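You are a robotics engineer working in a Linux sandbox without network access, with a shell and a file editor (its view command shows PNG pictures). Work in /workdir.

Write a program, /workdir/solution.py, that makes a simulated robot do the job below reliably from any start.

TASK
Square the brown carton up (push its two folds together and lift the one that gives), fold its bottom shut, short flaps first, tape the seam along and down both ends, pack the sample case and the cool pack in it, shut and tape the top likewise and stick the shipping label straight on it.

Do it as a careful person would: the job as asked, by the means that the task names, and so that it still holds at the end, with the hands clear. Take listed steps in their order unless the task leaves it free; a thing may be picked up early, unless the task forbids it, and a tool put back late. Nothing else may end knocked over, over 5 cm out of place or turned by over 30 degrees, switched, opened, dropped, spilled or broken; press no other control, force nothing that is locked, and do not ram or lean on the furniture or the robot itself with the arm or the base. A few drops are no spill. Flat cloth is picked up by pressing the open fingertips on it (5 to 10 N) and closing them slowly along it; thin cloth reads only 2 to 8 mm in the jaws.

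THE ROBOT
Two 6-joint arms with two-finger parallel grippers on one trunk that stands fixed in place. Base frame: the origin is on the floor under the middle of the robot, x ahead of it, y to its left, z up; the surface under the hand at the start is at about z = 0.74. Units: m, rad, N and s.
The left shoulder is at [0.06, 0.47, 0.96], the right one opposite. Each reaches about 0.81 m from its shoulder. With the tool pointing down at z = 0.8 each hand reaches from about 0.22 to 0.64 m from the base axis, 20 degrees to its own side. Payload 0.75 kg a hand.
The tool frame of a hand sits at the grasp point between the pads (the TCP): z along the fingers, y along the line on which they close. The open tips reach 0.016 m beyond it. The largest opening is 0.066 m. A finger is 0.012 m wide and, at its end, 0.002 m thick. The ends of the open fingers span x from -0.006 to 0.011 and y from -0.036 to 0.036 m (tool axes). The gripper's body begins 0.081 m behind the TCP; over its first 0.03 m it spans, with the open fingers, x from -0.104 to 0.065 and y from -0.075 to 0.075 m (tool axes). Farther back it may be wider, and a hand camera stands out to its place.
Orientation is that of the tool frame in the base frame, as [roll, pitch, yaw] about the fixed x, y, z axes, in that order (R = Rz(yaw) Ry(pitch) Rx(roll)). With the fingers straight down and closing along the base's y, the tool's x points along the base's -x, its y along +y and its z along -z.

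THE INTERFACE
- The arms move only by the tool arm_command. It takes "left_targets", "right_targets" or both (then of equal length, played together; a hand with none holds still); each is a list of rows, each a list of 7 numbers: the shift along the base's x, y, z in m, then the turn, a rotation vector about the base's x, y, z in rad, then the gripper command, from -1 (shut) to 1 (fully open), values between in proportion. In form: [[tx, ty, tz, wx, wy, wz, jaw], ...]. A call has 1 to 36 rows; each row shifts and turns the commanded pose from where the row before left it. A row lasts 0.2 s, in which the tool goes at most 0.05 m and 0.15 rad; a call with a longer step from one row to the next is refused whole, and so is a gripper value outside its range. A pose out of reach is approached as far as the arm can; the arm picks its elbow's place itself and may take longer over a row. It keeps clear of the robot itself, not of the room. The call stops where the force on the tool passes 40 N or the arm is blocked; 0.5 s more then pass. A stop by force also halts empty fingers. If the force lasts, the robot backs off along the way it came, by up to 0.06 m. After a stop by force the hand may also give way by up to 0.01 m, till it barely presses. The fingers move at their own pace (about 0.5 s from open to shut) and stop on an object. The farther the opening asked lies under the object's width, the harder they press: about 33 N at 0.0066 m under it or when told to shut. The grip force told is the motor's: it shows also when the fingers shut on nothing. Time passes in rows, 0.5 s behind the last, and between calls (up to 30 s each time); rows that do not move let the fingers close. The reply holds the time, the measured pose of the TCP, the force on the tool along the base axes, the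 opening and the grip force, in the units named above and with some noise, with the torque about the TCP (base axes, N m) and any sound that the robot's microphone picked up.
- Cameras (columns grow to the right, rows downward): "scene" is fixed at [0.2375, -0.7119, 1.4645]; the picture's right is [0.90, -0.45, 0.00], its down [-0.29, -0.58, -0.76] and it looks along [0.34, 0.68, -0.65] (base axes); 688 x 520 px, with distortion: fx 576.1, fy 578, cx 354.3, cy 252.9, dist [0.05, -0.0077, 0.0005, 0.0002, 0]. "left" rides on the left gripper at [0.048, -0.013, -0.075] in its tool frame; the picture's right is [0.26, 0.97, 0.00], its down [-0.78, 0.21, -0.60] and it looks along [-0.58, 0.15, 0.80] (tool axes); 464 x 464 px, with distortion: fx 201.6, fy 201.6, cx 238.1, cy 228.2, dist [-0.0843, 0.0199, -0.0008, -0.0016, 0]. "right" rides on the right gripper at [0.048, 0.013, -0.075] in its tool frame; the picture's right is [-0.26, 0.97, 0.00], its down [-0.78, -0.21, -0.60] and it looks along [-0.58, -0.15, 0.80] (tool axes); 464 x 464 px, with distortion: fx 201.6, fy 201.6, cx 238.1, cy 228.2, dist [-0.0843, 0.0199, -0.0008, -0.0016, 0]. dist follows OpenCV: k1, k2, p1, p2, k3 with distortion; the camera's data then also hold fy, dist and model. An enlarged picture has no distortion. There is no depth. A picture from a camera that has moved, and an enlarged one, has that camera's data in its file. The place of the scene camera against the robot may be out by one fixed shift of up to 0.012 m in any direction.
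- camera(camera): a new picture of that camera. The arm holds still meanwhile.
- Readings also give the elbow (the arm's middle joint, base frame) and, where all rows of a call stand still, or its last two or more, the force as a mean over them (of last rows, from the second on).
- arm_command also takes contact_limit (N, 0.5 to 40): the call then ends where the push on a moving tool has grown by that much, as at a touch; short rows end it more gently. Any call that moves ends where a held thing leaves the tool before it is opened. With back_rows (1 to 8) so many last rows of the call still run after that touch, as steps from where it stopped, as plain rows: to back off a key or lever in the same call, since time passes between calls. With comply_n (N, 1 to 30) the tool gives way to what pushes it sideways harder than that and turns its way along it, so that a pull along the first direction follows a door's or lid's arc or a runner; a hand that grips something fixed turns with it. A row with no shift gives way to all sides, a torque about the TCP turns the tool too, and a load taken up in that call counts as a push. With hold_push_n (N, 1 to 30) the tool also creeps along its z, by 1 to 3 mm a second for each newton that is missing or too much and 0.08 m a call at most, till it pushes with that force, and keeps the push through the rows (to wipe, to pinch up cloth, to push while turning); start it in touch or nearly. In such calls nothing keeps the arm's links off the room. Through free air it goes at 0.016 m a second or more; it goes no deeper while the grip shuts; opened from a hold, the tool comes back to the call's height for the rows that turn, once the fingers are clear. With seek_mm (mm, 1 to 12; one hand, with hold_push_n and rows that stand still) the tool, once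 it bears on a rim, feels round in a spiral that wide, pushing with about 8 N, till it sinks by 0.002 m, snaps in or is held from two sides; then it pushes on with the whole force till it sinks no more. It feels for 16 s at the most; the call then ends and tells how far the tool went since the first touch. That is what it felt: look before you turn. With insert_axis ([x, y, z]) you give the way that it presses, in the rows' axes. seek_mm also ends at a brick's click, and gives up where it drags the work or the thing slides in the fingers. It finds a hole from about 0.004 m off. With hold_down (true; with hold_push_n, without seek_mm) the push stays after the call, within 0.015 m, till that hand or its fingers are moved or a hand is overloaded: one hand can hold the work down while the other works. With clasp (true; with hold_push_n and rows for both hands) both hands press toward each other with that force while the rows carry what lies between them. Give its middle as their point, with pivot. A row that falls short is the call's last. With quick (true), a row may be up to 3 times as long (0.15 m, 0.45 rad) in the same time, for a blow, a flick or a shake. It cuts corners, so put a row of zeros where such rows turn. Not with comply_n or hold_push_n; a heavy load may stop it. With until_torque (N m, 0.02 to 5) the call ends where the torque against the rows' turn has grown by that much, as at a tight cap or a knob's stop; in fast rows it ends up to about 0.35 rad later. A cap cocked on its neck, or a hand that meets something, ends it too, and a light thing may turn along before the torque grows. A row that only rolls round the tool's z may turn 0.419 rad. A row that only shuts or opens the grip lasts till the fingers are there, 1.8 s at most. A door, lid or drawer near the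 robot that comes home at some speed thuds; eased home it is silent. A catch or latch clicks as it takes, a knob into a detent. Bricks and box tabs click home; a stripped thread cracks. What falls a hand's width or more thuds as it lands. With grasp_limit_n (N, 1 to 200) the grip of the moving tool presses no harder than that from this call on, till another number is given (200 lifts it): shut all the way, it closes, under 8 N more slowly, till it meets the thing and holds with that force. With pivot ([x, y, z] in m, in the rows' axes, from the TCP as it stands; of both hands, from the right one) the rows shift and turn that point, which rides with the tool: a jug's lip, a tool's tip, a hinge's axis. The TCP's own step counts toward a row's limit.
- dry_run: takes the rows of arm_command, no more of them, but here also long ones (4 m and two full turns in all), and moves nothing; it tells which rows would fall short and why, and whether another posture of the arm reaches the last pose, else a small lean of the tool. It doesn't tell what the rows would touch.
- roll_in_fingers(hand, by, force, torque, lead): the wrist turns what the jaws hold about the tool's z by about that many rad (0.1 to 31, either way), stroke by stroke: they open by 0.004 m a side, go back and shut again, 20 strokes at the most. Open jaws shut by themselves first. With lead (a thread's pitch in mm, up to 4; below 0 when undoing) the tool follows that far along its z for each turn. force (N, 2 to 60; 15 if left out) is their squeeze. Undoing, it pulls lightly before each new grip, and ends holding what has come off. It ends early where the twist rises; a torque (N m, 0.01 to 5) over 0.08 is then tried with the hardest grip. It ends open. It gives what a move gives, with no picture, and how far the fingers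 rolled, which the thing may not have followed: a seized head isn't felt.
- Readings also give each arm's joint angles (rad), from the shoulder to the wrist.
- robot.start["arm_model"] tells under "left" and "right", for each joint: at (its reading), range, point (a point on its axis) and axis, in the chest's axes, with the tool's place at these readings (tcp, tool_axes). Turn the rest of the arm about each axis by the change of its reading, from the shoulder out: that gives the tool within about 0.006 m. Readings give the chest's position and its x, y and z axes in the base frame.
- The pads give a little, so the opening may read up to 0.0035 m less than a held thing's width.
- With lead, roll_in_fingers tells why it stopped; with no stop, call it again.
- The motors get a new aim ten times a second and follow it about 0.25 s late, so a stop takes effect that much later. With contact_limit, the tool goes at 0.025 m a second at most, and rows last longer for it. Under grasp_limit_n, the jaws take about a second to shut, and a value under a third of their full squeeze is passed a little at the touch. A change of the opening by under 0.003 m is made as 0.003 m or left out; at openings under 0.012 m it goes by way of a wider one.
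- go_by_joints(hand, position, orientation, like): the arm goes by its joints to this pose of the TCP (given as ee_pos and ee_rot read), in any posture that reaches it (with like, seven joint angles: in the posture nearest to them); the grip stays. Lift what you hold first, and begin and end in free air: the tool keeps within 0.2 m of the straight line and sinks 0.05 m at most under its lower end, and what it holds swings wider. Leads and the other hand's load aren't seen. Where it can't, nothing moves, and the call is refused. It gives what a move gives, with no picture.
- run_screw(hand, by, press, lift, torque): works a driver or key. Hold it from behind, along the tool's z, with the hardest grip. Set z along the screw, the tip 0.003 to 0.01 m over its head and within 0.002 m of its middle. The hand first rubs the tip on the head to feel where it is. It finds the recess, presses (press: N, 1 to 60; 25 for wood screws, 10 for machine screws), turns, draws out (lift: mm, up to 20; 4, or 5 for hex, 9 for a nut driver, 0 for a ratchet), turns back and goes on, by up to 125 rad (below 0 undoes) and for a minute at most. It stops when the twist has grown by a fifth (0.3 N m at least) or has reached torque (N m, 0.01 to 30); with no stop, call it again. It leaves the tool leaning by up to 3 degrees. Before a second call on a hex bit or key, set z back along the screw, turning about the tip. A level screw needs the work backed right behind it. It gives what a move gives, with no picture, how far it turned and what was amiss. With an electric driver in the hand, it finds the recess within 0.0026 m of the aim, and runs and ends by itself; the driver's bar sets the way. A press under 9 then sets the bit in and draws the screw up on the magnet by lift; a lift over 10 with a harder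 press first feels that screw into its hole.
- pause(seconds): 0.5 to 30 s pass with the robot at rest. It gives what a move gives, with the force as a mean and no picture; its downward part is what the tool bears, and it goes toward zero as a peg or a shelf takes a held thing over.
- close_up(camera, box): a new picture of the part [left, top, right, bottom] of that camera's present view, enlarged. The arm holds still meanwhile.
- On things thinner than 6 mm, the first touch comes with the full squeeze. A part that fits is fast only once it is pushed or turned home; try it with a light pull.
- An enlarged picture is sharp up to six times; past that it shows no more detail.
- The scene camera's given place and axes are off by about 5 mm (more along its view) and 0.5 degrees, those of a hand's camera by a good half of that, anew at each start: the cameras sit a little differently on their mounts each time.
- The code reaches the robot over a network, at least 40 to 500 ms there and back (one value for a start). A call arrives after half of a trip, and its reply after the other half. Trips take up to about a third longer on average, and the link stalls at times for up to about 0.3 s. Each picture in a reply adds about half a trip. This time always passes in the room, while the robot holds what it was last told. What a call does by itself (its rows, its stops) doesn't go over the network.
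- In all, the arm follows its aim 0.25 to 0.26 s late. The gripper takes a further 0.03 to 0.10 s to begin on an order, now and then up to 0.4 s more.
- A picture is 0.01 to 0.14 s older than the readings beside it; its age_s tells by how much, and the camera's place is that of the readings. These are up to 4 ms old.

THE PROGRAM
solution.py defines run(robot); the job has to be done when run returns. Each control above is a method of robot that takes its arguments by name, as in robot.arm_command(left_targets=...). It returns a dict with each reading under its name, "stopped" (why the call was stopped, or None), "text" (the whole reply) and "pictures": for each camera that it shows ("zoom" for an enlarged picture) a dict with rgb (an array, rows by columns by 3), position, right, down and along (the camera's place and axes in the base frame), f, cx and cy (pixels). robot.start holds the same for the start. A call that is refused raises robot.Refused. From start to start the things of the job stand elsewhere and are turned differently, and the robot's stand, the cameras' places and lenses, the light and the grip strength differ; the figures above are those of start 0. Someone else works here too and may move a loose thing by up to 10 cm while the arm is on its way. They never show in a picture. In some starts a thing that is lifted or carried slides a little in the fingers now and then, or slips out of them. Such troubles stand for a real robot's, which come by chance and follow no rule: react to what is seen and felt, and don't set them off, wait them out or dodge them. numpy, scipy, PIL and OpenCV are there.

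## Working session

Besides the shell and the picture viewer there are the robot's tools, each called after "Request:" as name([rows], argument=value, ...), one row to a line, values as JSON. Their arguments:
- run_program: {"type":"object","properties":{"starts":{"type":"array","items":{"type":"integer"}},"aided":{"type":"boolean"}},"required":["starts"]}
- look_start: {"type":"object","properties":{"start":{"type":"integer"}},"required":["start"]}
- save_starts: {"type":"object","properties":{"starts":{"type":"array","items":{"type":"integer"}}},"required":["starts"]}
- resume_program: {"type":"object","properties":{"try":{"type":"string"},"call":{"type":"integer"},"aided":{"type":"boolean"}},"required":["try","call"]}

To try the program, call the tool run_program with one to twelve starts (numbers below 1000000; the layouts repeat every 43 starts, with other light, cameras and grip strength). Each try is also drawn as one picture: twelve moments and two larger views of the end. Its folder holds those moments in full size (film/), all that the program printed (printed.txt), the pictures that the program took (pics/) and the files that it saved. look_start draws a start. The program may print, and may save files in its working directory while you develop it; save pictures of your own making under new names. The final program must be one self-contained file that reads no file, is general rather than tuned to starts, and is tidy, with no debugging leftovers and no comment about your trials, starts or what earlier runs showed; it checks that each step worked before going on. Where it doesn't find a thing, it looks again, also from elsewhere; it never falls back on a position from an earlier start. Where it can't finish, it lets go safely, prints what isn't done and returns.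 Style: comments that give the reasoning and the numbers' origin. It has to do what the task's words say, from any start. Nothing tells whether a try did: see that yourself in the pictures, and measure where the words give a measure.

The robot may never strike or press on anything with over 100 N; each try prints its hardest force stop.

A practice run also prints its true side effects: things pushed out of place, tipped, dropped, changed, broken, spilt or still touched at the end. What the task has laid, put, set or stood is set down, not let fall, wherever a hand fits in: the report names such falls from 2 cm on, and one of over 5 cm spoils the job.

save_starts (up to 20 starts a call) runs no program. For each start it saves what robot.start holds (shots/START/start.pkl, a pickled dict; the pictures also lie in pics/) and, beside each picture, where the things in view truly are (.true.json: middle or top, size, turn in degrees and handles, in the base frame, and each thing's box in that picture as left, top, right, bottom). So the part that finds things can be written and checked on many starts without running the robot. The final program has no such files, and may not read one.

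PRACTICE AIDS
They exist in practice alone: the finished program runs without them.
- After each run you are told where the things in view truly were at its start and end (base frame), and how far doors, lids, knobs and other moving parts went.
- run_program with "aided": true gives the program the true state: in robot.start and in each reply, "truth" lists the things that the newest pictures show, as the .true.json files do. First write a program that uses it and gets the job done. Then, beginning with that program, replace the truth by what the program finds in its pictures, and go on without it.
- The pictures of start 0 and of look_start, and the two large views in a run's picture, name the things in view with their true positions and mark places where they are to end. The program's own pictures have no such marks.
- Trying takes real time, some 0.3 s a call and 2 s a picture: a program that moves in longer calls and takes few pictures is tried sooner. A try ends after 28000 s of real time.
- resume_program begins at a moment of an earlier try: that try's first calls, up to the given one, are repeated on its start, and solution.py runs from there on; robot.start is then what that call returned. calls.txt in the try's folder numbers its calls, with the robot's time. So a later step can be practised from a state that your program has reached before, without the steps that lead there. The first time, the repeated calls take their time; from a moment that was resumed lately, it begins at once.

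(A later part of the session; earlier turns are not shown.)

```bash
cd /workdir && cat src/30_vision.py src/35_things.py
```

```text
# ---------------------------------------------------------------- seeing
# A thing is a list of convex solids, each (colour, corners), built from a few numbers. It is measured by
# moving those numbers until the solids' outline lies on the edges of that colour in all pictures at once.

# For each colour, the mix of R, G and B in which its edges stand out. With the table taken as white, the
# differences are blind to shadows on the table.
CONTRAST = dict(card=(1, 0, -1), orange=(1, 0, -1), blue=(-1, 0, 1), red=(1, -2, 1), roll=(1, 0, -1),
                white=(1, 1, 1), black=(-1, -1, -1))
# How far (m, rad) the cameras may be from where they are told to be. A hand: as in Arm.fault; the wrist joints
# are off by degrees. The scene camera: a shift and a turn. On top of that, from one picture to the next: SLIP.
FAULT = dict(hand=np.r_[rad([1.3, 0.5, 0.5, 2.5, 2.5, 3]), [0.007] * 3, [0.0015] * 3, [rad(0.4)] * 3],
             scene=np.repeat([0.01, rad(0.6)], 3))
SLIP = dict(hand=np.repeat([0.001, rad(0.25)], 3), scene=np.repeat([0.0005, rad(0.03)], 3))
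SAMPLE_STEP = 5         # px between the samples along an outline
EDGE_NOISE = 1.0        # px; more than a single edge's, as neighbouring samples err together


def given_pose(picture):
    return Pose(picture['position'], np.column_stack([picture[k] for k in ('right', 'down', 'along')]))


class Eye:
    """A camera: what carries it, its place on that, and the colour that the table has in its pictures."""

    def __init__(self, name, part, arm=None, told=nudged(np.zeros(6))):
        self.name, self.part, self.arm, self.kind = name, part, arm, 'hand' if arm else 'scene'
        self.told = self.mount = told
        self.white = None


class Optics:
    """The three cameras, and all that is known of their faults: one vector with its covariance."""

    def __init__(self, arms, told):
        self.eye = {h: Eye(h, slice(15 * i, 15 * i + 15), arms[h], told[h]) for i, h in enumerate(HANDS)}
        self.eye['scene'] = Eye('scene', slice(30, 36))
        self.fault = np.zeros(36)
        self.unknown = np.diag(np.concatenate([FAULT[e.kind] for e in self.eye.values()]) ** 2)
        # The faults are such that a hand pointing down over the table is within some millimetres of its reading.
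        rows = []
        for h, arm in arms.items():
            q = arm.solve(Pose(V(0.4, 0.15 * arm.side, 0.85), frame(-Z, x=-X)))
            rows.append(np.zeros((3, 36)))
            rows[-1][:, self.eye[h].part] = V(*[arm.tool(q, d).p - arm.tool(q).p for d in 1e-5 * np.eye(15)]).T / 1e-5
        J = np.vstack(rows) / 0.004
        self.covariance = self.unknown = np.linalg.inv(np.linalg.inv(self.unknown) + J.T @ J)

    def forget(self):
        self.covariance = self.unknown
        self.adopt(np.zeros(36))

    def learn(self, fit):
        """Keep what a fit has shown. A little is forgotten each time, as the faults also depend on the posture."""
        self.covariance = fit.covariance + 0.002 * self.unknown
        self.adopt(fit.fault)

    def adopt(self, fault):
        self.fault = fault
        for eye in self.eye.values():
            if eye.arm:
                arm = eye.arm
                arm.fault = self.fault[eye.part]
                arm.goal = arm.tool(arm.q).but(jaw=arm.goal.jaw, push=arm.goal.push)


class View:
    """One picture, without distortion and sorted into colours."""

    def __init__(self, optics, name, picture):
        self.optics, self.eye = optics, optics.eye[name]
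        self.raw = given_pose(picture) @ self.eye.told.inv()
        self.q = self.eye.arm.unchain(self.raw, self.eye.arm.q) if self.eye.arm else None
        self.f, self.c = V(picture['f'], picture.get('fy', picture['f'])), V(picture['cx'], picture['cy'])
        rgb = np.asarray(picture['rgb'], np.uint8)
        if 'dist' in picture:
            K = V((self.f[0], 0, self.c[0]), (0, self.f[1], self.c[1]), (0, 0, 1))
            rgb = cv2.undistort(rgb, K, V(*picture['dist']))
        self.size = V(*rgb.shape[1::-1])
        self.place()
        if self.eye.white is None:
            self.eye.white = self.table_colour(rgb)
        self.rgb = ((rgb + 1.0) / self.eye.white).astype(np.float32)
        self.masks = self.sort_colours()

    def carried(self, fault):
        return self.eye.arm.tool(self.q, fault) if self.eye.arm else self.raw @ nudged(fault)

    def place(self, fault=None, slip=np.zeros(6)):
        self.carrier = self.carried((self.optics.fault if fault is None else fault)[self.eye.part]) @ nudged(slip)
        self.camera = self.carrier @ self.eye.mount

    def sway(self):
        """How each fault shifts and turns what carries the camera, in its own axes."""
        fault, sway = self.optics.fault[self.eye.part], np.zeros((6, 36))
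        back = self.carried(fault).inv()
        moved = [back @ self.carried(fault + d) for d in 1e-4 * np.eye(len(fault))]
        sway[:, self.eye.part] = V(*[np.r_[m.p, rotvec(m.R)] for m in moved]).T / 1e-4
        return sway

    def project(self, points):
        d = (points - self.camera.p) @ self.camera.R
        return self.c + self.f * d[..., :2] / np.maximum(d[..., 2:], 0.02), d[..., 2]

    def sees(self, uv, depth, border=3):
        return (depth > 0.03) & (uv > border).all(-1) & (uv < self.size - 1 - border).all(-1)

    def on_level(self, uv, z):
        d = np.concatenate([(uv - self.c) / self.f, np.ones(uv.shape[:-1] + (1,))], -1) @ self.camera.R.T
        return self.camera.p + d * (z - self.camera.p[2]) / np.minimum(d[..., 2:], -0.05)

    def table_colour(self, rgb):
        """The commonest pale colour where the table must be."""
        x, y = np.meshgrid(np.arange(0.27, 0.75, 0.008), np.arange(-0.5, 0.6, 0.008))
        uv, depth = self.project(np.column_stack([x.ravel(), y.ravel(), np.full(x.size, TABLE)]))
        u, v = uv[self.sees(uv, depth)].astype(int).T
        p = cv2.blur(rgb, (5, 5))[v, u] + 1.0
        tint = np.log(p[:, ::2] / p[:, 1:2])
        pale = (p[:, 1] > 80) & (np.abs(tint - (-0.11, -0.03)) < 0.23).all(1)
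        if pale.sum() < 100:
            raise Trouble('the %s camera does not see the table' % self.eye.name)
        p, tint = p[pale], tint[pale]
        near = np.linalg.norm(tint[::10, None] - tint, axis=2) < 0.03
        return np.median(p[near[(near @ p[:, 1]).argmax()]], 0)

    def sort_colours(self):
        """Tints are log(R/G) and log(B/G): card (0.33, -0.43), tape (0.5, -0.9), sample case (0.75, -1.0),
        gun (1.1, -0.2), cool pack (-0.2, 0.15), label (0.12, -0.1); the robot is dark and nearly grey."""
        R, G, B = cv2.split(cv2.GaussianBlur(self.rgb, (0, 0), 0.8) + 0.01)
        r, b, top = np.log(R / G), np.log(B / G), np.maximum(np.maximum(R, G), B)
        warm = (r - b > 0.52) & (R - B > 0.07)
        red = (r > 0.25) & (r + b > 0.28) & (R > 0.1)
        orange = warm & ~red & (r > 0.59 - np.maximum(0, b + 0.75) * 0.35)
        card = warm & ~red & ~orange & (r > 0.2)
        masks = dict(card=card, orange=orange, red=red, roll=red | warm & (r - b > 0.98),
                     blue=(b - r > 0.17) & (b > 0.03) & (top > 0.2), white=(top > 0.85) & (r > 0.05) & ~warm,
                     black=(top < 0.36) & ~warm, dim=(top < 0.5) & ~warm)
        for colour, mask in masks.items():
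            square = np.ones((7, 7) if colour == 'dim' else (3, 3), np.uint8)       # blurred edges look dim too
            mask = cv2.morphologyEx(cv2.morphologyEx(mask.astype(np.uint8), cv2.MORPH_OPEN, square), cv2.MORPH_CLOSE, square)
            if colour in ('orange', 'blue', 'white'):       # these have print on them
                cv2.drawContours(mask, cv2.findContours(mask, cv2.RETR_EXTERNAL, cv2.CHAIN_APPROX_SIMPLE)[0], -1, 1, -1)
            masks[colour] = mask
        return masks

    def blank(self, solids):
        """Take these solids for part of the robot, whatever colour they reflect."""
        cover = cv2.dilate(sum(self.draw(solids).values()), np.ones((13, 13), np.uint8))
        self.masks = {colour: mask | cover if colour == 'dim' else mask & ~cover for colour, mask in self.masks.items()}

    def hidden(self, colour):
        """Where the robot may be in the way. White and black things are told by brightness alone."""
        return self.masks['dim'] * (colour not in ('white', 'black')) & ~self.masks[colour]

    def draw(self, solids, scale=1.0):
        """For each colour, the part of the picture that the solids cover."""
        covers = {}
        for colour, corners in solids:
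            cover = covers.setdefault(colour, np.zeros((self.size[::-1] * scale).astype(int), np.uint8))
            uv, depth = self.project(corners)
            if depth.max() > 0.03:
                cv2.fillConvexPoly(cover, cv2.convexHull((uv * scale * 8).astype(np.int32)), 1, shift=3)
        return covers

    def outline(self, solids):
        """Samples of the outline: their colours, the weights of the corners that they lie between, their places
        in the picture and the way out."""
        corners = np.vstack([c for _, c in solids])
        at, _ = self.project(corners)
        first, hulls, samples = 0, [], []
        for colour, own in solids:
            i = first + cv2.convexHull(at[first:first + len(own)].astype(np.float32), returnPoints=False)[:, 0]
            j = np.roll(i, -1)
            lengths = np.linalg.norm(at[j] - at[i], axis=1)
            normals = (at[j] - at[i])[:, ::-1] * (1, -1) / (lengths[:, None] + 1e-9)
            hulls.append((colour, normals, (normals * at[i]).sum(1)))
            for a, b, normal, count in zip(i, j, normals, np.minimum(80, lengths / SAMPLE_STEP + 0.5).astype(int)):
                samples += [(len(hulls) - 1, a, b, (k + 0.5) / count, *normal) for k in range(count)]
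            first += len(own)
        samples = V(*samples).reshape(-1, 6)
        (owner, a, b), share, out = samples[:, :3].astype(int).T, samples[:, 3], samples[:, 4:]
        colours = np.array([colour for colour, _ in solids])[owner]
        weights = np.eye(first)[a] * (1 - share[:, None]) + np.eye(first)[b] * share[:, None]
        uv, depth = self.project(weights @ corners)
        keep = self.sees(uv, depth, 5)
        for colour, normals, limits in hulls:
            for beyond in (0.1, 3):
                keep &= (colours != colour) | ((uv + beyond * out) @ normals.T > limits).any(1)
        return colours[keep], weights[keep], uv[keep], out[keep]

    def edges(self, colour, uv, out, reach):
        """How far outward of each sample the colour ends (nan: nowhere near), and which samples can be judged."""
        t = np.arange(-reach - 3, reach + 4)
        line = uv[:, None] + t[:, None] * out[:, None]
        inside, hidden = sample(self.masks[colour], line) > 0, sample(self.hidden(colour), line, 1) > 0
        ends = inside[:, 2:-4] & inside[:, 3:-3] & ~inside[:, 4:-2] & ~inside[:, 6:] & ~hidden[:, 5:-1] & ~hidden[:, 6:]
        cost = np.where(ends, np.abs(t[3:-3] + 0.5), np.inf)
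        rough = t[3:-3][cost.argmin(1)] + 0.5
        # To a fraction of a pixel: the middle of the contrast's fall.
        s = np.arange(-3.5, 4)
        line = uv[:, None] + (rough[:, None] + s)[..., None] * out[:, None]
        fall = np.maximum(0, -np.diff(sample(self.rgb, line, smooth=True) @ V(*CONTRAST[colour]), axis=1)) ** 2 + 1e-12
        offset = np.where(ends.any(1), rough + fall @ (s[1:] - 0.5) / fall.sum(1), np.nan)
        behind = sum(sample(self.masks[c], uv - 3 * out) for c in ('card', 'orange', 'blue') if c != colour) * ~inside[:, reach]
        return offset, ~hidden[:, reach:reach + 7].any(1) & (behind == 0)


def sample(image, uv, beyond=0, smooth=False):
    flat = uv.reshape(-1, 1, 2).astype(np.float32)
    if not len(flat):
        return np.zeros(uv.shape[:-1] + image.shape[2:])
    parts = [cv2.remap(image, flat[k:k + 30000], None, cv2.INTER_LINEAR if smooth else cv2.INTER_NEAREST, borderValue=beyond)
             for k in range(0, len(flat), 30000)]
    return np.concatenate(parts).reshape(uv.shape[:-1] + image.shape[2:])


class Fit:
    """The numbers of a shape that suit the pictures best, how sure each is, and how much of the outline was met.
    The cameras' faults and slips are solved for as well, unless the shape is fixed to the hand that looks."""

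    def __init__(self, shape, guess, spread, views, reaches=(20, 12, 8, 5, 3, 3), in_hand=False):
        optics, n = views[0].optics, len(guess)
        start = np.r_[guess, optics.fault, np.zeros(6 * len(views))]
        prior = np.linalg.inv(block_diag(np.diag(V(*spread) ** 2), optics.covariance,
                                         *[np.diag(SLIP[view.eye.kind] ** 2) for view in views]))
        sways = [np.hstack([view.sway(), np.eye(6 * len(views))[6 * i:6 * i + 6]]) * (not in_hand) for i, view in enumerate(views)]
        state = start
        for reach in reaches:
            for view, slip in zip(views, state[n + 36:].reshape(-1, 6)):
                view.place(state[n:n + 36], slip)
            J, offsets, judged = self.measure(shape, state[:n], views, sways, reach)
            J, e, step = J[np.isfinite(offsets)], offsets[np.isfinite(offsets)], 0 * state
            # Edges that belong to something else lose their weight round by round.
            for scale in (reach, reach / 2, reach / 4):
                w = 1 / (1 + ((e - J @ step) / scale) ** 2) / max(EDGE_NOISE, reach / 2) ** 2
                normal = prior + J.T @ (w[:, None] * J)
                step = np.linalg.solve(normal, J.T @ (w * e) - prior @ (state - start))
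            state = state + step
        covariance = np.linalg.inv(normal)
        self.x, self.spread = state[:n], np.sqrt(np.diag(covariance)[:n])
        self.fault, self.covariance = state[n:n + 36], covariance[n:n + 36, n:n + 36]
        self.met = int((np.abs(np.nan_to_num(offsets, nan=9))[judged] < 2.5).sum())
        self.share = self.met / max(1, judged.sum())

    @staticmethod
    def measure(shape, x, views, sways, reach):
        """The edges' offsets from the outline, and how the outline moves with each unknown."""
        solids = shape(x)
        corners = np.vstack([c for _, c in solids])
        moves = [(np.vstack([c for _, c in shape(x + d)]) - corners) / 1e-4 for d in 1e-4 * np.eye(len(x))]
        Js, offsets, judged = [np.zeros((0, len(x) + sways[0].shape[1]))], [np.zeros(0)], [np.zeros(0, bool)]
        for view, sway in zip(views, sways):
            colours, weights, uv, out = view.outline(solids)
            camera, carrier, points = view.camera, view.carrier, weights @ corners
            depth = (points - camera.p) @ camera.R[:, 2]
            slope = np.column_stack([out * view.f, -(out * (uv - view.c)).sum(1)]) / depth[:, None] @ camera.R.T
            J = np.column_stack([(slope * (weights @ move)).sum(1) for move in moves]
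                                + [-np.hstack([slope @ carrier.R, np.cross(points - carrier.p, slope) @ carrier.R]) @ sway])
            for colour in sorted(set(colours)):
                mine = colours == colour
                offset, plain = view.edges(colour, uv[mine], out[mine], reach)
                Js.append(J[mine])
                offsets.append(offset)
                judged.append(plain)
        return np.vstack(Js), np.concatenate(offsets), np.concatenate(judged)


def search(shape, guess, views, yaws):
    """A rough place from nothing: the shape is tried on every patch of its colour, at each of the yaws, and the
    best tries are shifted and turned until they cover the most of that colour and the least of anything else."""
    solids, gains, tries = shape(V(*guess)), [], []
    colour = solids[0][0]
    for view in views:
        view.place()
        size = tuple((view.size / 4).astype(int))
        gains.append({c: cv2.resize(2.0 * view.masks[c] + view.hidden(c) - 1, size, interpolation=cv2.INTER_AREA)
                      for c in {c for c, _ in solids}})
        _, _, stats, centres = cv2.connectedComponentsWithStats(view.masks[colour])
        for k in 1 + np.argsort(-stats[1:, 4])[:3]:
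            for yaw in yaws:
                middles = [p.mean(0) for c, p in shape(V(0, 0, yaw, *guess[3:])) if c == colour]
                for middle in middles if len(middles) < 3 else [np.mean(middles, 0)]:
                    x, y, _ = view.on_level(centres[k], middle[2]) - middle
                    if stats[k, 4] > 60 and 0.1 < x < 0.9 and abs(y) < 0.8:
                        tries.append(V(x, y, yaw, *guess[3:]))

    def gain(x):
        solids = shape(x)
        return sum(g[c][cover > 0].sum() for view, g in zip(views, gains) for c, cover in view.draw(solids, 0.25).items())

    def climb(x):
        best = gain(x)
        for step in (0.04, 0.02, 0.01, 0.005):
            moves = [s * d for d in np.eye(len(x))[:3] * V(step, step, 6 * step)[:, None] for s in (1, -1)]
            for _ in range(8):
                value, k = max((gain(x + d), k) for k, d in enumerate(moves))
                if value <= best:
                    break
                best, x = value, x + moves[k]
        return best, x

    return [x for _, x in sorted(map(climb, sorted(tries, key=gain)[-3:]), key=lambda t: -t[0])]


# ---------------------------------------------------------------- the things
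# Sizes in m, measured in pictures of them.

BOARD = 0.0036
LENGTH, WIDTH, HEIGHT = 0.21, 0.145, 0.101      # the carton's inside
FLAP, SLIT = 0.073, 0.0035
NEAR, FAR, LEFT, RIGHT = range(4)               # its walls and flaps, with x along the seam and z out of the upper end
OUTWARD = (-X, X, Y, -Y)
REACH = (V(LENGTH, LENGTH, WIDTH, WIDTH) + BOARD) / 2       # from its middle to the middle of each wall
SQUARE = np.pi / 2
CUBE = V(*[(x, y, z) for x in (-1, 1) for y in (-1, 1) for z in (-1, 1)])


def block(middle, half, axes=np.eye(3)):
    return middle + (CUBE * half) @ axes


def drum(u, v, radius, low, high):
    a = np.arange(24) * np.pi / 12
    return np.vstack([np.column_stack([u + radius * np.cos(a), v + radius * np.sin(a), np.full(24, w)]) for w in (low, high)])


def fingers(tool, width):
    """The last 25 mm of both fingers."""
    sections = ((TIP, (-0.0012, 0.0088), 0.002), (TIP - 0.025, (-0.006, 0.0147), 0.0094))
    return [('black', tool @ V(*[(x, s * (width / 2 + y), z) for z, xs, thick in sections for x in xs for y in (0, thick)]))
            for s in (1, -1)]


class Thing:
    """A rigid thing that lies on the table. x holds its place and yaw, and for some things more."""
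    level = TABLE           # the height of its frame
    turns = rad(np.arange(-180, 180, 20))       # the turns from its last yaw that a search tries
    loose = V(0.02, 0.02, 0.15)         # how far x may have changed since it was last seen
    solids, boxes = [], []              # in its own axes: what it looks like, and what the hands must keep out of
    least_share = 0.6       # of its outline that has to be met
    thickness = 0           # between the fingers

    def __init__(self, name):
        self.name, self.x, self.seen = name, np.zeros(len(self.loose)), False

    def frame(self, x):
        return placed(x[0], x[1], self.level, x[2])

    @property
    def pose(self):
        return self.frame(self.x)

    def put(self, pose):
        self.x = np.r_[pose.p[:2], pose.yaw, self.x[3:]]

    def shape(self, x):
        return self.shape_at(self.frame(x))

    def shape_at(self, pose):
        return [(colour, pose @ corners) for colour, corners in self.solids]

    def bounds(self):
        return [(self.pose @ Pose(V(*middle), np.eye(3)), V(*half)) for middle, half in self.boxes]


class Item(Thing):
    """A box with rounded edges; x also holds the height of what it lies on."""
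    turns = rad(np.arange(-80, 90, 20))
    loose = V(0.02, 0.02, 0.15, 0.002)

    def __init__(self, name, colour, size, radius):
        super().__init__(name)
        self.half, self.thickness = V(*size) / 2, size[1]
        self.x[3] = TABLE + 0.004
        bulges = ((1, 0, 0), (0, 1, 0), (0, 0, 1), (1, 1, 0), (1, 0, 1), (0, 1, 1))
        self.solids = [(colour, np.vstack([CUBE * (self.half - 0.0006 - radius + radius * unit(d)) for d in bulges]))]
        self.boxes = [(ZERO, self.half)]

    def frame(self, x):
        return placed(x[0], x[1], x[3] + self.half[2], x[2])


class Gun(Thing):
    """Axes: x from the handle to the roller, y to the blade's side, z along the roller."""
    level = TABLE + 0.029
    roller = V(0.1415, -0.0505, 0)
    least_share, thickness = 0.74, 0.022
    solids = [('red', np.vstack([block(V(-0.0885, -0.017, 0), (0.0635, *half)) for half in ((0.009, 0.0135), (0.011, 0.0115))])),
              ('red', drum(0.037, 0.009, 0.0355, 0.0235, 0.0245)), ('roll', drum(0.037, 0.009, 0.053, -0.024, 0.0245))]
    boxes = [((-0.089, -0.017, -0.006), (0.065, 0.012, 0.023)), ((0.027, 0.009, 0), (0.063, 0.054, 0.029)),
             ((0.115, -0.04, 0), (0.04, 0.024, 0.029))]


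class Label(Thing):
    """On its feeder. x runs from the end that overhangs to the blue heading."""
    level = TABLE + 0.0746
    solids = [('blue', block(V(0.0485, 0, 0), (0.0095, 0.0385, 1e-4))), ('white', block(V(-0.009, 0, 0), (0.048, 0.0385, 1e-4)))]
    boxes = [((0.026, 0, -0.0375), (0.06, 0.06, 0.0375)), (ZERO, (0.057, 0.038, 0.001))]
    least_share = 0.5


class Carton(Thing):
    """x also holds the angle between a long and a short wall, and how far the upper and the lower flaps are folded in.
    It lies as a 'tube' on a long wall, stands on the 'legs' of its open flaps, lies on an 'end' or stands 'upright';
    that is the same as turned 'over', but for which end counts as the upper one."""
    turns = rad(np.arange(-75, 76, 15))
    loose = np.r_[0.02, 0.02, 0.15, rad(0.3), np.full(8, rad(0.2))]
    least_share = 0.7

    def __init__(self, name):
        super().__init__(name)
        self.stance, self.x[2:4] = 'tube', (-SQUARE, rad(2))
        self.former = []        # while it is being turned: the state that it may fall back into

    @property
    def state(self):
        return self.stance, self.x, self.loose

    @state.setter
    def state(self, state):
        self.stance, self.x, self.loose = state

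    def variants(self):
        """The states that a step which went wrong may have left."""
        states = self.former + [self.state]
        if self.stance == 'tube':
            changes = [dict(corner=(corner, 20)) for corner in (2, 40, 85)]
        elif self.stance == 'end' or self.former:
            changes = []
        else:
            short = np.maximum(self.upper[:LEFT], 75)
            changes = [dict(upper=(upper, 20)) for upper in (self.upper, (*short, *self.upper[LEFT:]), (*short, 45, 45))]
        for change in changes:
            self.expect(**change)
            states.append(self.state)
        return states

    def expect(self, stance=None, corner=None, upper=None, lower=None):
        """Angles are given in degrees, as what is expected and by how much that may be off."""
        self.stance, self.x, self.loose = stance or self.stance, self.x.copy(), self.loose.copy()
        for part, angles in ((slice(3, 4), corner), (slice(4, 8), upper), (slice(8, 12), lower)):
            if angles is not None:
                self.x[part], self.loose[part] = rad(angles[0]), rad(angles[1])

    def frame(self, x, stance=None):
        spot, stance = placed(x[0], x[1], TABLE, x[2]), stance or self.stance
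        if stance == 'tube':       # here x and y are the middle of the lower wall, and the bottom end faces the robot
            return spot @ Pose(V(WIDTH / 2 * np.cos(x[3]), 0, BOARD + WIDTH / 2 * np.sin(x[3])), rx(SQUARE))
        if stance == 'end':
            return spot @ Pose((LENGTH / 2 + BOARD) * Z, ry(-SQUARE))
        if stance == 'over':
            return spot @ Pose((HEIGHT + BOARD) / 2 * Z, ry(np.pi))
        return spot.but(shift=(HEIGHT / 2 + (FLAP if stance == 'legs' else BOARD / 2)) * Z)

    @property
    def spot(self):
        return placed(self.x[0], self.x[1], TABLE, self.x[2])

    @property
    def rim(self):
        """The middle between the hinges of the upper long flaps."""
        return self.pose.but(shift=HEIGHT / 2 * Z)

    @property
    def upper(self):
        return deg(self.x[4:8])

    def panels(self, x):
        across = V(np.cos(x[3]), np.sin(x[3]), 0)
        walls = [(s * LENGTH / 2 * X, across, WIDTH, s * np.cross(across, Z), HEIGHT / 2 - BOARD) for s in (-1, 1)]
        walls += [(s * WIDTH / 2 * across, X, LENGTH, s * Y, HEIGHT / 2) for s in (1, -1)]
        for (middle, along, length, out, half), *angles in zip(walls, x[4:8], x[8:12]):
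            middle = middle + out * BOARD / 2
            yield middle, V(length / 2, BOARD / 2, half), V(along, out, Z)
            for end, a in zip((Z, -Z), angles):
                way, face = end * np.cos(a) - out * np.sin(a), out * np.cos(a) + end * np.sin(a)
                yield middle + end * half + way * FLAP / 2, V(length / 2 - SLIT, BOARD / 2, FLAP / 2), V(along, face, way)

    def shape(self, x):
        K = self.frame(x)
        return [('card', K @ block(*panel)) for panel in self.panels(x)]

    def bounds(self):
        corners = np.vstack([block(*panel) for panel in self.panels(self.x)])
        low, high = corners.min(0), corners.max(0)
        return [(self.pose @ Pose((low + high) / 2, np.eye(3)), (high - low) / 2)]
```

```bash
cd /workdir && cat src/40_cell.py
```

```text
# ---------------------------------------------------------------- finding things and getting to them

CAMERAS = ('scene',) + HANDS
CAMERA = V(0.048, 0, -0.075)
# Outermost points of the gripper's body in tool axes: finger rail, the block opposite the camera, camera, wrist.
BODY = V(*[(x, s * y, z) for s in (-1, 1) for x, y, z in (
    (0.02, 0.075, -0.081), (-0.02, 0.075, -0.081), (0, 0.075, -0.111), (-0.104, 0.025, -0.081), (-0.06, 0.025, -0.081),
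    (-0.104, 0.025, -0.13), (0.065, 0.025, -0.065), (0.065, 0.025, -0.11), (0.03, 0.035, -0.15), (-0.03, 0.035, -0.15))])
FOREARM_RADIUS = 0.04
# Boxes (pose, half size) that are always there: the table, and the trunk with the 2 cm that the robot keeps off it.
ROOM = [(placed(0.72, 0, 0.24, 0), V(0.5, 1, 0.5)), (placed(-0.03, 0, 0.41, 0), V(0.22, 0.35, 0.42))]
# Ways of looking at something, unlike each other: tilt, azimuth from the arm's own direction, roll (degrees).
GAZES = [(35, -45, 180), (20, 0, 90), (40, 45, 180), (30, 0, -90), (45, 0, 180), (40, -40, 120), (40, 40, -120),
         (10, 0, 180), (55, 0, 180), (50, -30, 0), (50, 30, 0)]
SWEEP = [V(x, y, TABLE) for y in (-0.1, 0.2, -0.45) for x in (0.55, 0.35)]
ROOMY = 0.25            # a margin this wide, in rad of a joint or in tenths of a metre, is as good as any


def gaze(target, distance, R):
    """The tool pose whose camera looks along R's z at the target, in the part of the picture beyond the fingers."""
    tool = R @ ry(rad(16))
    return Pose(target - distance * R[:, 2] - tool @ CAMERA, tool, OPEN)


HOME = {h: gaze(V(0.38, y, TABLE), 0.4, lean(25, azimuth, -1)) for h, y, azimuth in (('left', 0.09, -50), ('right', -0.27, 50))}


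def leaflet(foot):
    """The room that the leaflet may take up, leaning back from a line along the table."""
    return Pose(V(foot, -0.25, TABLE), ry(rad(26))) @ placed(0.1, 0, 0.15, 0), V(0.1, 0.35, 0.15)


def other(h):
    return HANDS[1 - HANDS.index(h)]


def apart(a, b):
    """How far the rim of a thing as large as the carton has moved between two poses."""
    return norm(a.p - b.p) + 0.1 * norm(rotvec(a.R @ b.R.T))


class Cell(Rig):
    """The robot with its cameras, and what it knows of the things on the table."""

    def __init__(self, robot):
        super().__init__(robot)
        self.optics = Optics(self.arm, {h: self.raw(h).inv() @ given_pose(robot.start['pictures'][h]) for h in HANDS})
        self.carton, self.gun, self.label = Carton('carton'), Gun('tape gun'), Label('shipping label')
        self.pack = Item('cool pack', 'blue', (0.14, 0.052, 0.034), 0.006)
        self.case = Item('sample case', 'orange', (0.13, 0.052, 0.054), 0.0025)
        self.things = [self.carton, self.pack, self.case, self.gun, self.label]
        self.fixtures = ROOM + [leaflet(0.6)]
        self.gazes = 0

    # ---- keeping clear

    def cloud(self, h, q, jaw, tips=True):
        """Points on the arm and on what it holds, with the room that each needs around it."""
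        arm = self.arm[h]
        half, (_, joints, _) = (jaw + 1) * 0.0165, arm.chain(q)
        points = [BODY, [(x, s * (half + y), z) for s in (-1, 1) for x, y, z in (
            (-0.015, 0.028, -0.06), (0.035, 0.028, -0.06), (-0.012, 0.018, -0.03), (0.02, 0.018, -0.03), (0.004, 0, TIP))[:4 + tips]]]
        if arm.held and tips:
            thing, grasp = arm.held
            points += [grasp.inv() @ block(V(*middle), V(*size)) for middle, size in thing.boxes]
        points = arm.tool(q) @ np.vstack(points)
        forearm = joints[3] + np.linspace(0, 0.8, 5)[:, None] * (joints[2] - joints[3])
        return np.vstack([points, forearm]), np.r_[np.zeros(len(points)), np.full(5, FOREARM_RADIUS)]

    def gaps(self, clouds, skip=()):
        """For each cloud, its distance from the room and from the things that are not skipped."""
        skip = list(skip) + [arm.held[0] for arm in self.arm.values() if arm.held]
        boxes = self.fixtures + [box for thing in self.things if thing.seen and thing not in skip for box in thing.bounds()]
        points, radii = map(np.array, zip(*clouds))
        beyond = np.array([np.abs((points - pose.p) @ pose.R) - half for pose, half in boxes])
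        return (np.linalg.norm(np.maximum(beyond, 0), axis=-1) + np.minimum(beyond.max(-1), 0) - radii).min(axis=(0, 2))

    def gap_to_partner(self, h, clouds):
        """For each cloud, its distance from the other arm, less the 2 cm that the robot keeps between them."""
        partner = self.arm[other(h)]
        points, radii = self.cloud(partner.name, partner.q, partner.goal.jaw)
        return V(*[(cdist(p, points) - r[:, None] - radii).min() - 0.02 for p, r in clouds])

    def rate(self, h, way, skip=()):
        """The least margin along a way, and the joint angles to begin it in. Only the fingertips, what they hold
        and the skipped things may touch anything."""
        arm, way = self.arm[h], dense(way)
        first = arm.solve(way[0])
        qs, margin = max((arm.follow(way, q) for q in (first, flipped(first))),
                         key=lambda t: min(t[1], ROOMY) - 0.02 * (t[0][0, 4] * arm.q[4] < 0))
        jaws = [arm.goal.jaw if pose.jaw is None else pose.jaw for pose in way]
        gap = self.gaps([self.cloud(h, q, jaw, tips=False) for q, jaw in zip(qs, jaws)], skip).min()
        return min(margin, 10 * gap, ROOMY), qs[0]

    def travel(self, h, pose, q=None):
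        """Go to a pose in free air by the first of some routes that keeps clear of everything."""
        arm = self.arm[h]
        q = self.rate(h, [pose])[1] if q is None else q
        jaw = arm.goal.jaw if pose.jaw is None else pose.jaw
        home, best = arm.solve(HOME[h]), (-np.inf, None)

        def rising(q, steps):
            return [q] + [np.clip(arm.solve(arm.tool(q).but(shift=0.05 * k * Z), q), Q_LOW + 0.1, Q_HIGH - 0.1) for k in range(1, steps + 1)]

        for via, (up, down) in product(([], [home], [flipped(home)]), sorted(product((0, 1, 2, 4), (0, 1, 3)), key=sum)):
            stops = rising(arm.q, up) + via + rising(q, down)[::-1]
            qs = [arm.q] + [a + (b - a) * k / n for a, b in zip(stops, stops[1:])
                            for n in [int(np.abs(b - a).max() / 0.08) + 1] for k in range(1, n + 1)]
            clouds = [self.cloud(h, w, jaw) for w in qs]
            gaps = np.minimum(self.gaps(clouds), self.gap_to_partner(h, clouds))
            # Close to its ends a route need be no clearer than they are.
            along = np.r_[0, np.cumsum([np.abs(b[0] - a[0]).max() for a, b in zip(clouds, clouds[1:])])]
            needed = np.minimum(0.025, np.minimum(gaps[0] + 0.1 * along, gaps[-1] + 0.1 * (along[-1] - along))) - 0.004
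            best = max(best, ((gaps - needed).min(), qs), key=lambda t: t[0])
            if best[0] >= 0:
                break
        if best[0] < -0.025:
            raise Trouble('there is no free way for the %s hand' % h)
        self.swing(h, best[1][1:], jaw)
        self.trim(h)

    def rest(self, *hands):
        for h in hands:
            if apart(self.goal(h), HOME[h]) > 0.03 and not self.arm[h].held:
                self.travel(h, HOME[h])

    def let_go(self):
        """Stop pushing and draw back; the right hand first, as the left one may be holding the carton for it."""
        for h in HANDS[::-1]:
            arm = self.arm[h]
            if arm.held and self.width(h) < arm.held[0].thickness - 0.006:
                self.release(h, 0.066)
            if apart(self.goal(h), HOME[h]) > 0.03:
                here = self.read(h).but(jaw=SHUT if arm.held else jaw_for(min(0.066, self.width(h) + 0.02)))
                with suppress(Trouble):
                    self.move({h: [here, here.but(shift=0.13 * Z if arm.held else -0.05 * here.R[:, 2])]}, step=0.012)
                self.trim(h)
        self.rest(*HANDS[::-1])

    # ---- holding

    def hold(self, h, thing, grasp, weight=2.0, middle=ZERO, point=ZERO):
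        """From now on the hand's moves allow for the thing's weight and bulk, and it pushes with that point of it."""
        arm = self.arm[h]
        arm.held, arm.load, arm.point = (thing, grasp), (weight, grasp.inv() @ middle), grasp.inv() @ point

    def release(self, h, width):
        arm = self.arm[h]
        arm.held, arm.load, arm.point = None, (0.0, ZERO), TIP * Z
        self.grip(h, jaw_for(width))

    def check_grip(self, h, thing):
        if not -0.006 < self.width(h) - thing.thickness < 0.004:
            self.release(h, 0.066)
            raise Trouble('the %s is not in the %s hand' % (thing.name, h))

    def measure_held(self, h, spread):
        """See how the thing in a hand has slid and turned. spread: how far it may have, in the tool's axes."""
        arm, view = self.arm[h], self.view(h)
        thing, grasp = arm.held
        self.check_grip(h, thing)
        view.blank(fingers(view.carrier, self.width(h)))
        # The gun's roll is left out: it is too like the card behind it.
        fit = Fit(lambda d: thing.shape_at(view.carrier @ nudged(d) @ grasp.inv())[:2], np.zeros(6), spread, [view],
                  (40, 30, 20, 12, 8, 5, 3, 3), in_hand=True)
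        if fit.share >= 0.5:
            arm.held, arm.point = (thing, grasp @ nudged(fit.x).inv()), nudged(fit.x) @ arm.point
        return fit.share >= 0.5

    # ---- looking

    def view(self, name):
        return View(self.optics, name, self.call('camera', camera=name)['pictures'][name])

    def view_from_elsewhere(self, h, target, distance=0.3):
        """A picture of the target from the next place that the hand can get to, or None."""
        bearing = deg(np.arctan2(*(target - self.arm[h].shoulder)[1::-1]))
        for _ in GAZES:
            tilt, azimuth, roll = GAZES[self.gazes % len(GAZES)]
            pose = gaze(target, distance, lean(tilt, bearing + azimuth) @ rz(rad(roll)))
            margin, q = self.rate(h, [pose])
            self.gazes += 1
            cloud = self.cloud(h, q, OPEN)
            if margin > 0.15 and cloud[0][:, 2].min() > TABLE + 0.11 and self.gaps([cloud]) > 0.03 and self.gap_to_partner(h, [cloud]) > 0.06:
                self.travel(h, pose, q)
                return self.view(h)
        return None

    def measure(self, thing, views, reaches=(20, 12, 8, 5, 3, 3), least=0):
        """Fit a thing to the pictures, where it is expected or else wherever it shows. Tells the share of its
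        outline that was met, or 0 if it was not found."""
        def guesses():
            yield from [thing.x] * thing.seen
            yield from search(thing.shape, thing.x, views, thing.x[2] + thing.turns)

        for guess in guesses():
            fit = Fit(thing.shape, guess, thing.loose, views, reaches)
            if fit.share >= max(least, thing.least_share) and fit.met >= 30 and fit.spread[2] < rad(2.5):
                thing.x, thing.seen = fit.x, True
                self.optics.learn(fit)
                return fit.share
        return 0

    def look(self, thing, cameras=CAMERAS):
        return self.measure(thing, [self.view(name) for name in cameras])

    def find(self, thing, cameras=CAMERAS):
        """Look from where the cameras are, then from around the thing's last place, then all over the table.
        Tells if the first look was enough."""
        if self.look(thing, cameras):
            return True
        for target in [thing.pose.p] * 2 * thing.seen + SWEEP:
            views = []
            for h in HANDS:
                if not self.arm[h].held:
                    views.append(self.view_from_elsewhere(h, target))
                    self.rest(h)
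            views = [view for view in views if view] + [self.view('scene')]
            if self.measure(thing, views) or any(self.measure(thing, [view], least=0.85) for view in views[:-1]):
                return False
        raise Trouble('the %s is not to be found' % thing.name)

    def confirm(self, thing, cameras=CAMERAS):
        """A last look just before touching a thing, as someone may have moved it while the hand was on its way."""
        before = thing.pose
        if self.look(thing, cameras) and apart(before, thing.pose) > 0.015:
            raise Trouble('the %s has been moved' % thing.name)

    def survey(self):
        """Find everything. The flat carton, seen by each hand in several postures, shows the cameras' faults."""
        for _ in range(3):
            self.rest(*HANDS)
            views = [self.view(name) for name in CAMERAS]
            rough = (30, 30, 20, 12, 8, 5, 3, 3)
            if not any(self.measure(self.carton, [view], rough) for view in views):
                self.find(self.carton)
            for h in HANDS:
                own = list(filter(None, [self.view_from_elsewhere(h, self.carton.pose.p) for _ in range(3)]))
                self.rest(h)
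                views += own
                # The fingers in the picture show where the camera sits on the hand.
                eye = self.optics.eye[h]
                eye.mount = eye.told
                shifts = [Fit(lambda x: fingers(view.carrier.but(shift=view.carrier.R @ x), self.width(h)), ZERO, [0.003] * 3,
                              [view], (12, 8, 5, 3, 3), in_hand=True).x for view in views if view.eye is eye]
                eye.mount = eye.told.but(shift=-np.median(shifts, 0))
            self.optics.forget()
            if self.measure(self.carton, views, rough):
                break
        else:
            raise Trouble('the pictures of the carton do not agree')
        for thing in self.things[1:]:
            if not self.measure(thing, views):
                self.find(thing)
        self.furnish()

    def furnish(self):
        """The tray lies under the two items, and the leaflet stands behind the line of the label feeder."""
        tray = placed(*(self.pack.x[:2] + self.case.x[:2]) / 2, TABLE, self.case.x[2]), V(0.09, 0.11, 0.016)
        self.fixtures = ROOM + [leaflet(max(0.61, self.label.x[0])), tray]

    def approach(self, thing, origin, cameras=CAMERAS, **options):
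        """Each hand has options, {choice: way}, the ways given in the axes origin(). It goes to the beginning of
        the best one and looks again, until the thing is found where it was expected. Tells the choices."""
        self.rest(*[h for h in HANDS if h not in options and not self.goal(h).push.any()])
        for _ in range(4):
            before, chosen = origin(), {}
            for h, ways in options.items():
                rated = {choice: self.rate(h, [before @ pose for pose in way], [thing]) for choice, way in ways.items()}
                # Among those with room enough, the earlier and the nearer ones are preferred.
                costs = [0.004 * k + 0.003 * np.abs(q - self.arm[h].q).max() - min(margin, 0.18) for k, (margin, q) in enumerate(rated.values())]
                chosen[h] = list(rated)[int(np.argmin(costs))]
                margin, q = rated[chosen[h]]
                if margin < 0:
                    raise Trouble('the %s hand has no room to get at the %s' % (h, thing.name))
                if other(h) in options and other(h) not in chosen and self.gap_to_partner(h, [self.cloud(h, q, OPEN)]) < 0.02:
                    self.rest(other(h))
                self.travel(h, before @ ways[chosen[h]][0], q)
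            if self.find(thing, cameras) and apart(before, origin()) < 0.02:
                return chosen
        raise Trouble('the %s does not stay where it is seen' % thing.name)
```

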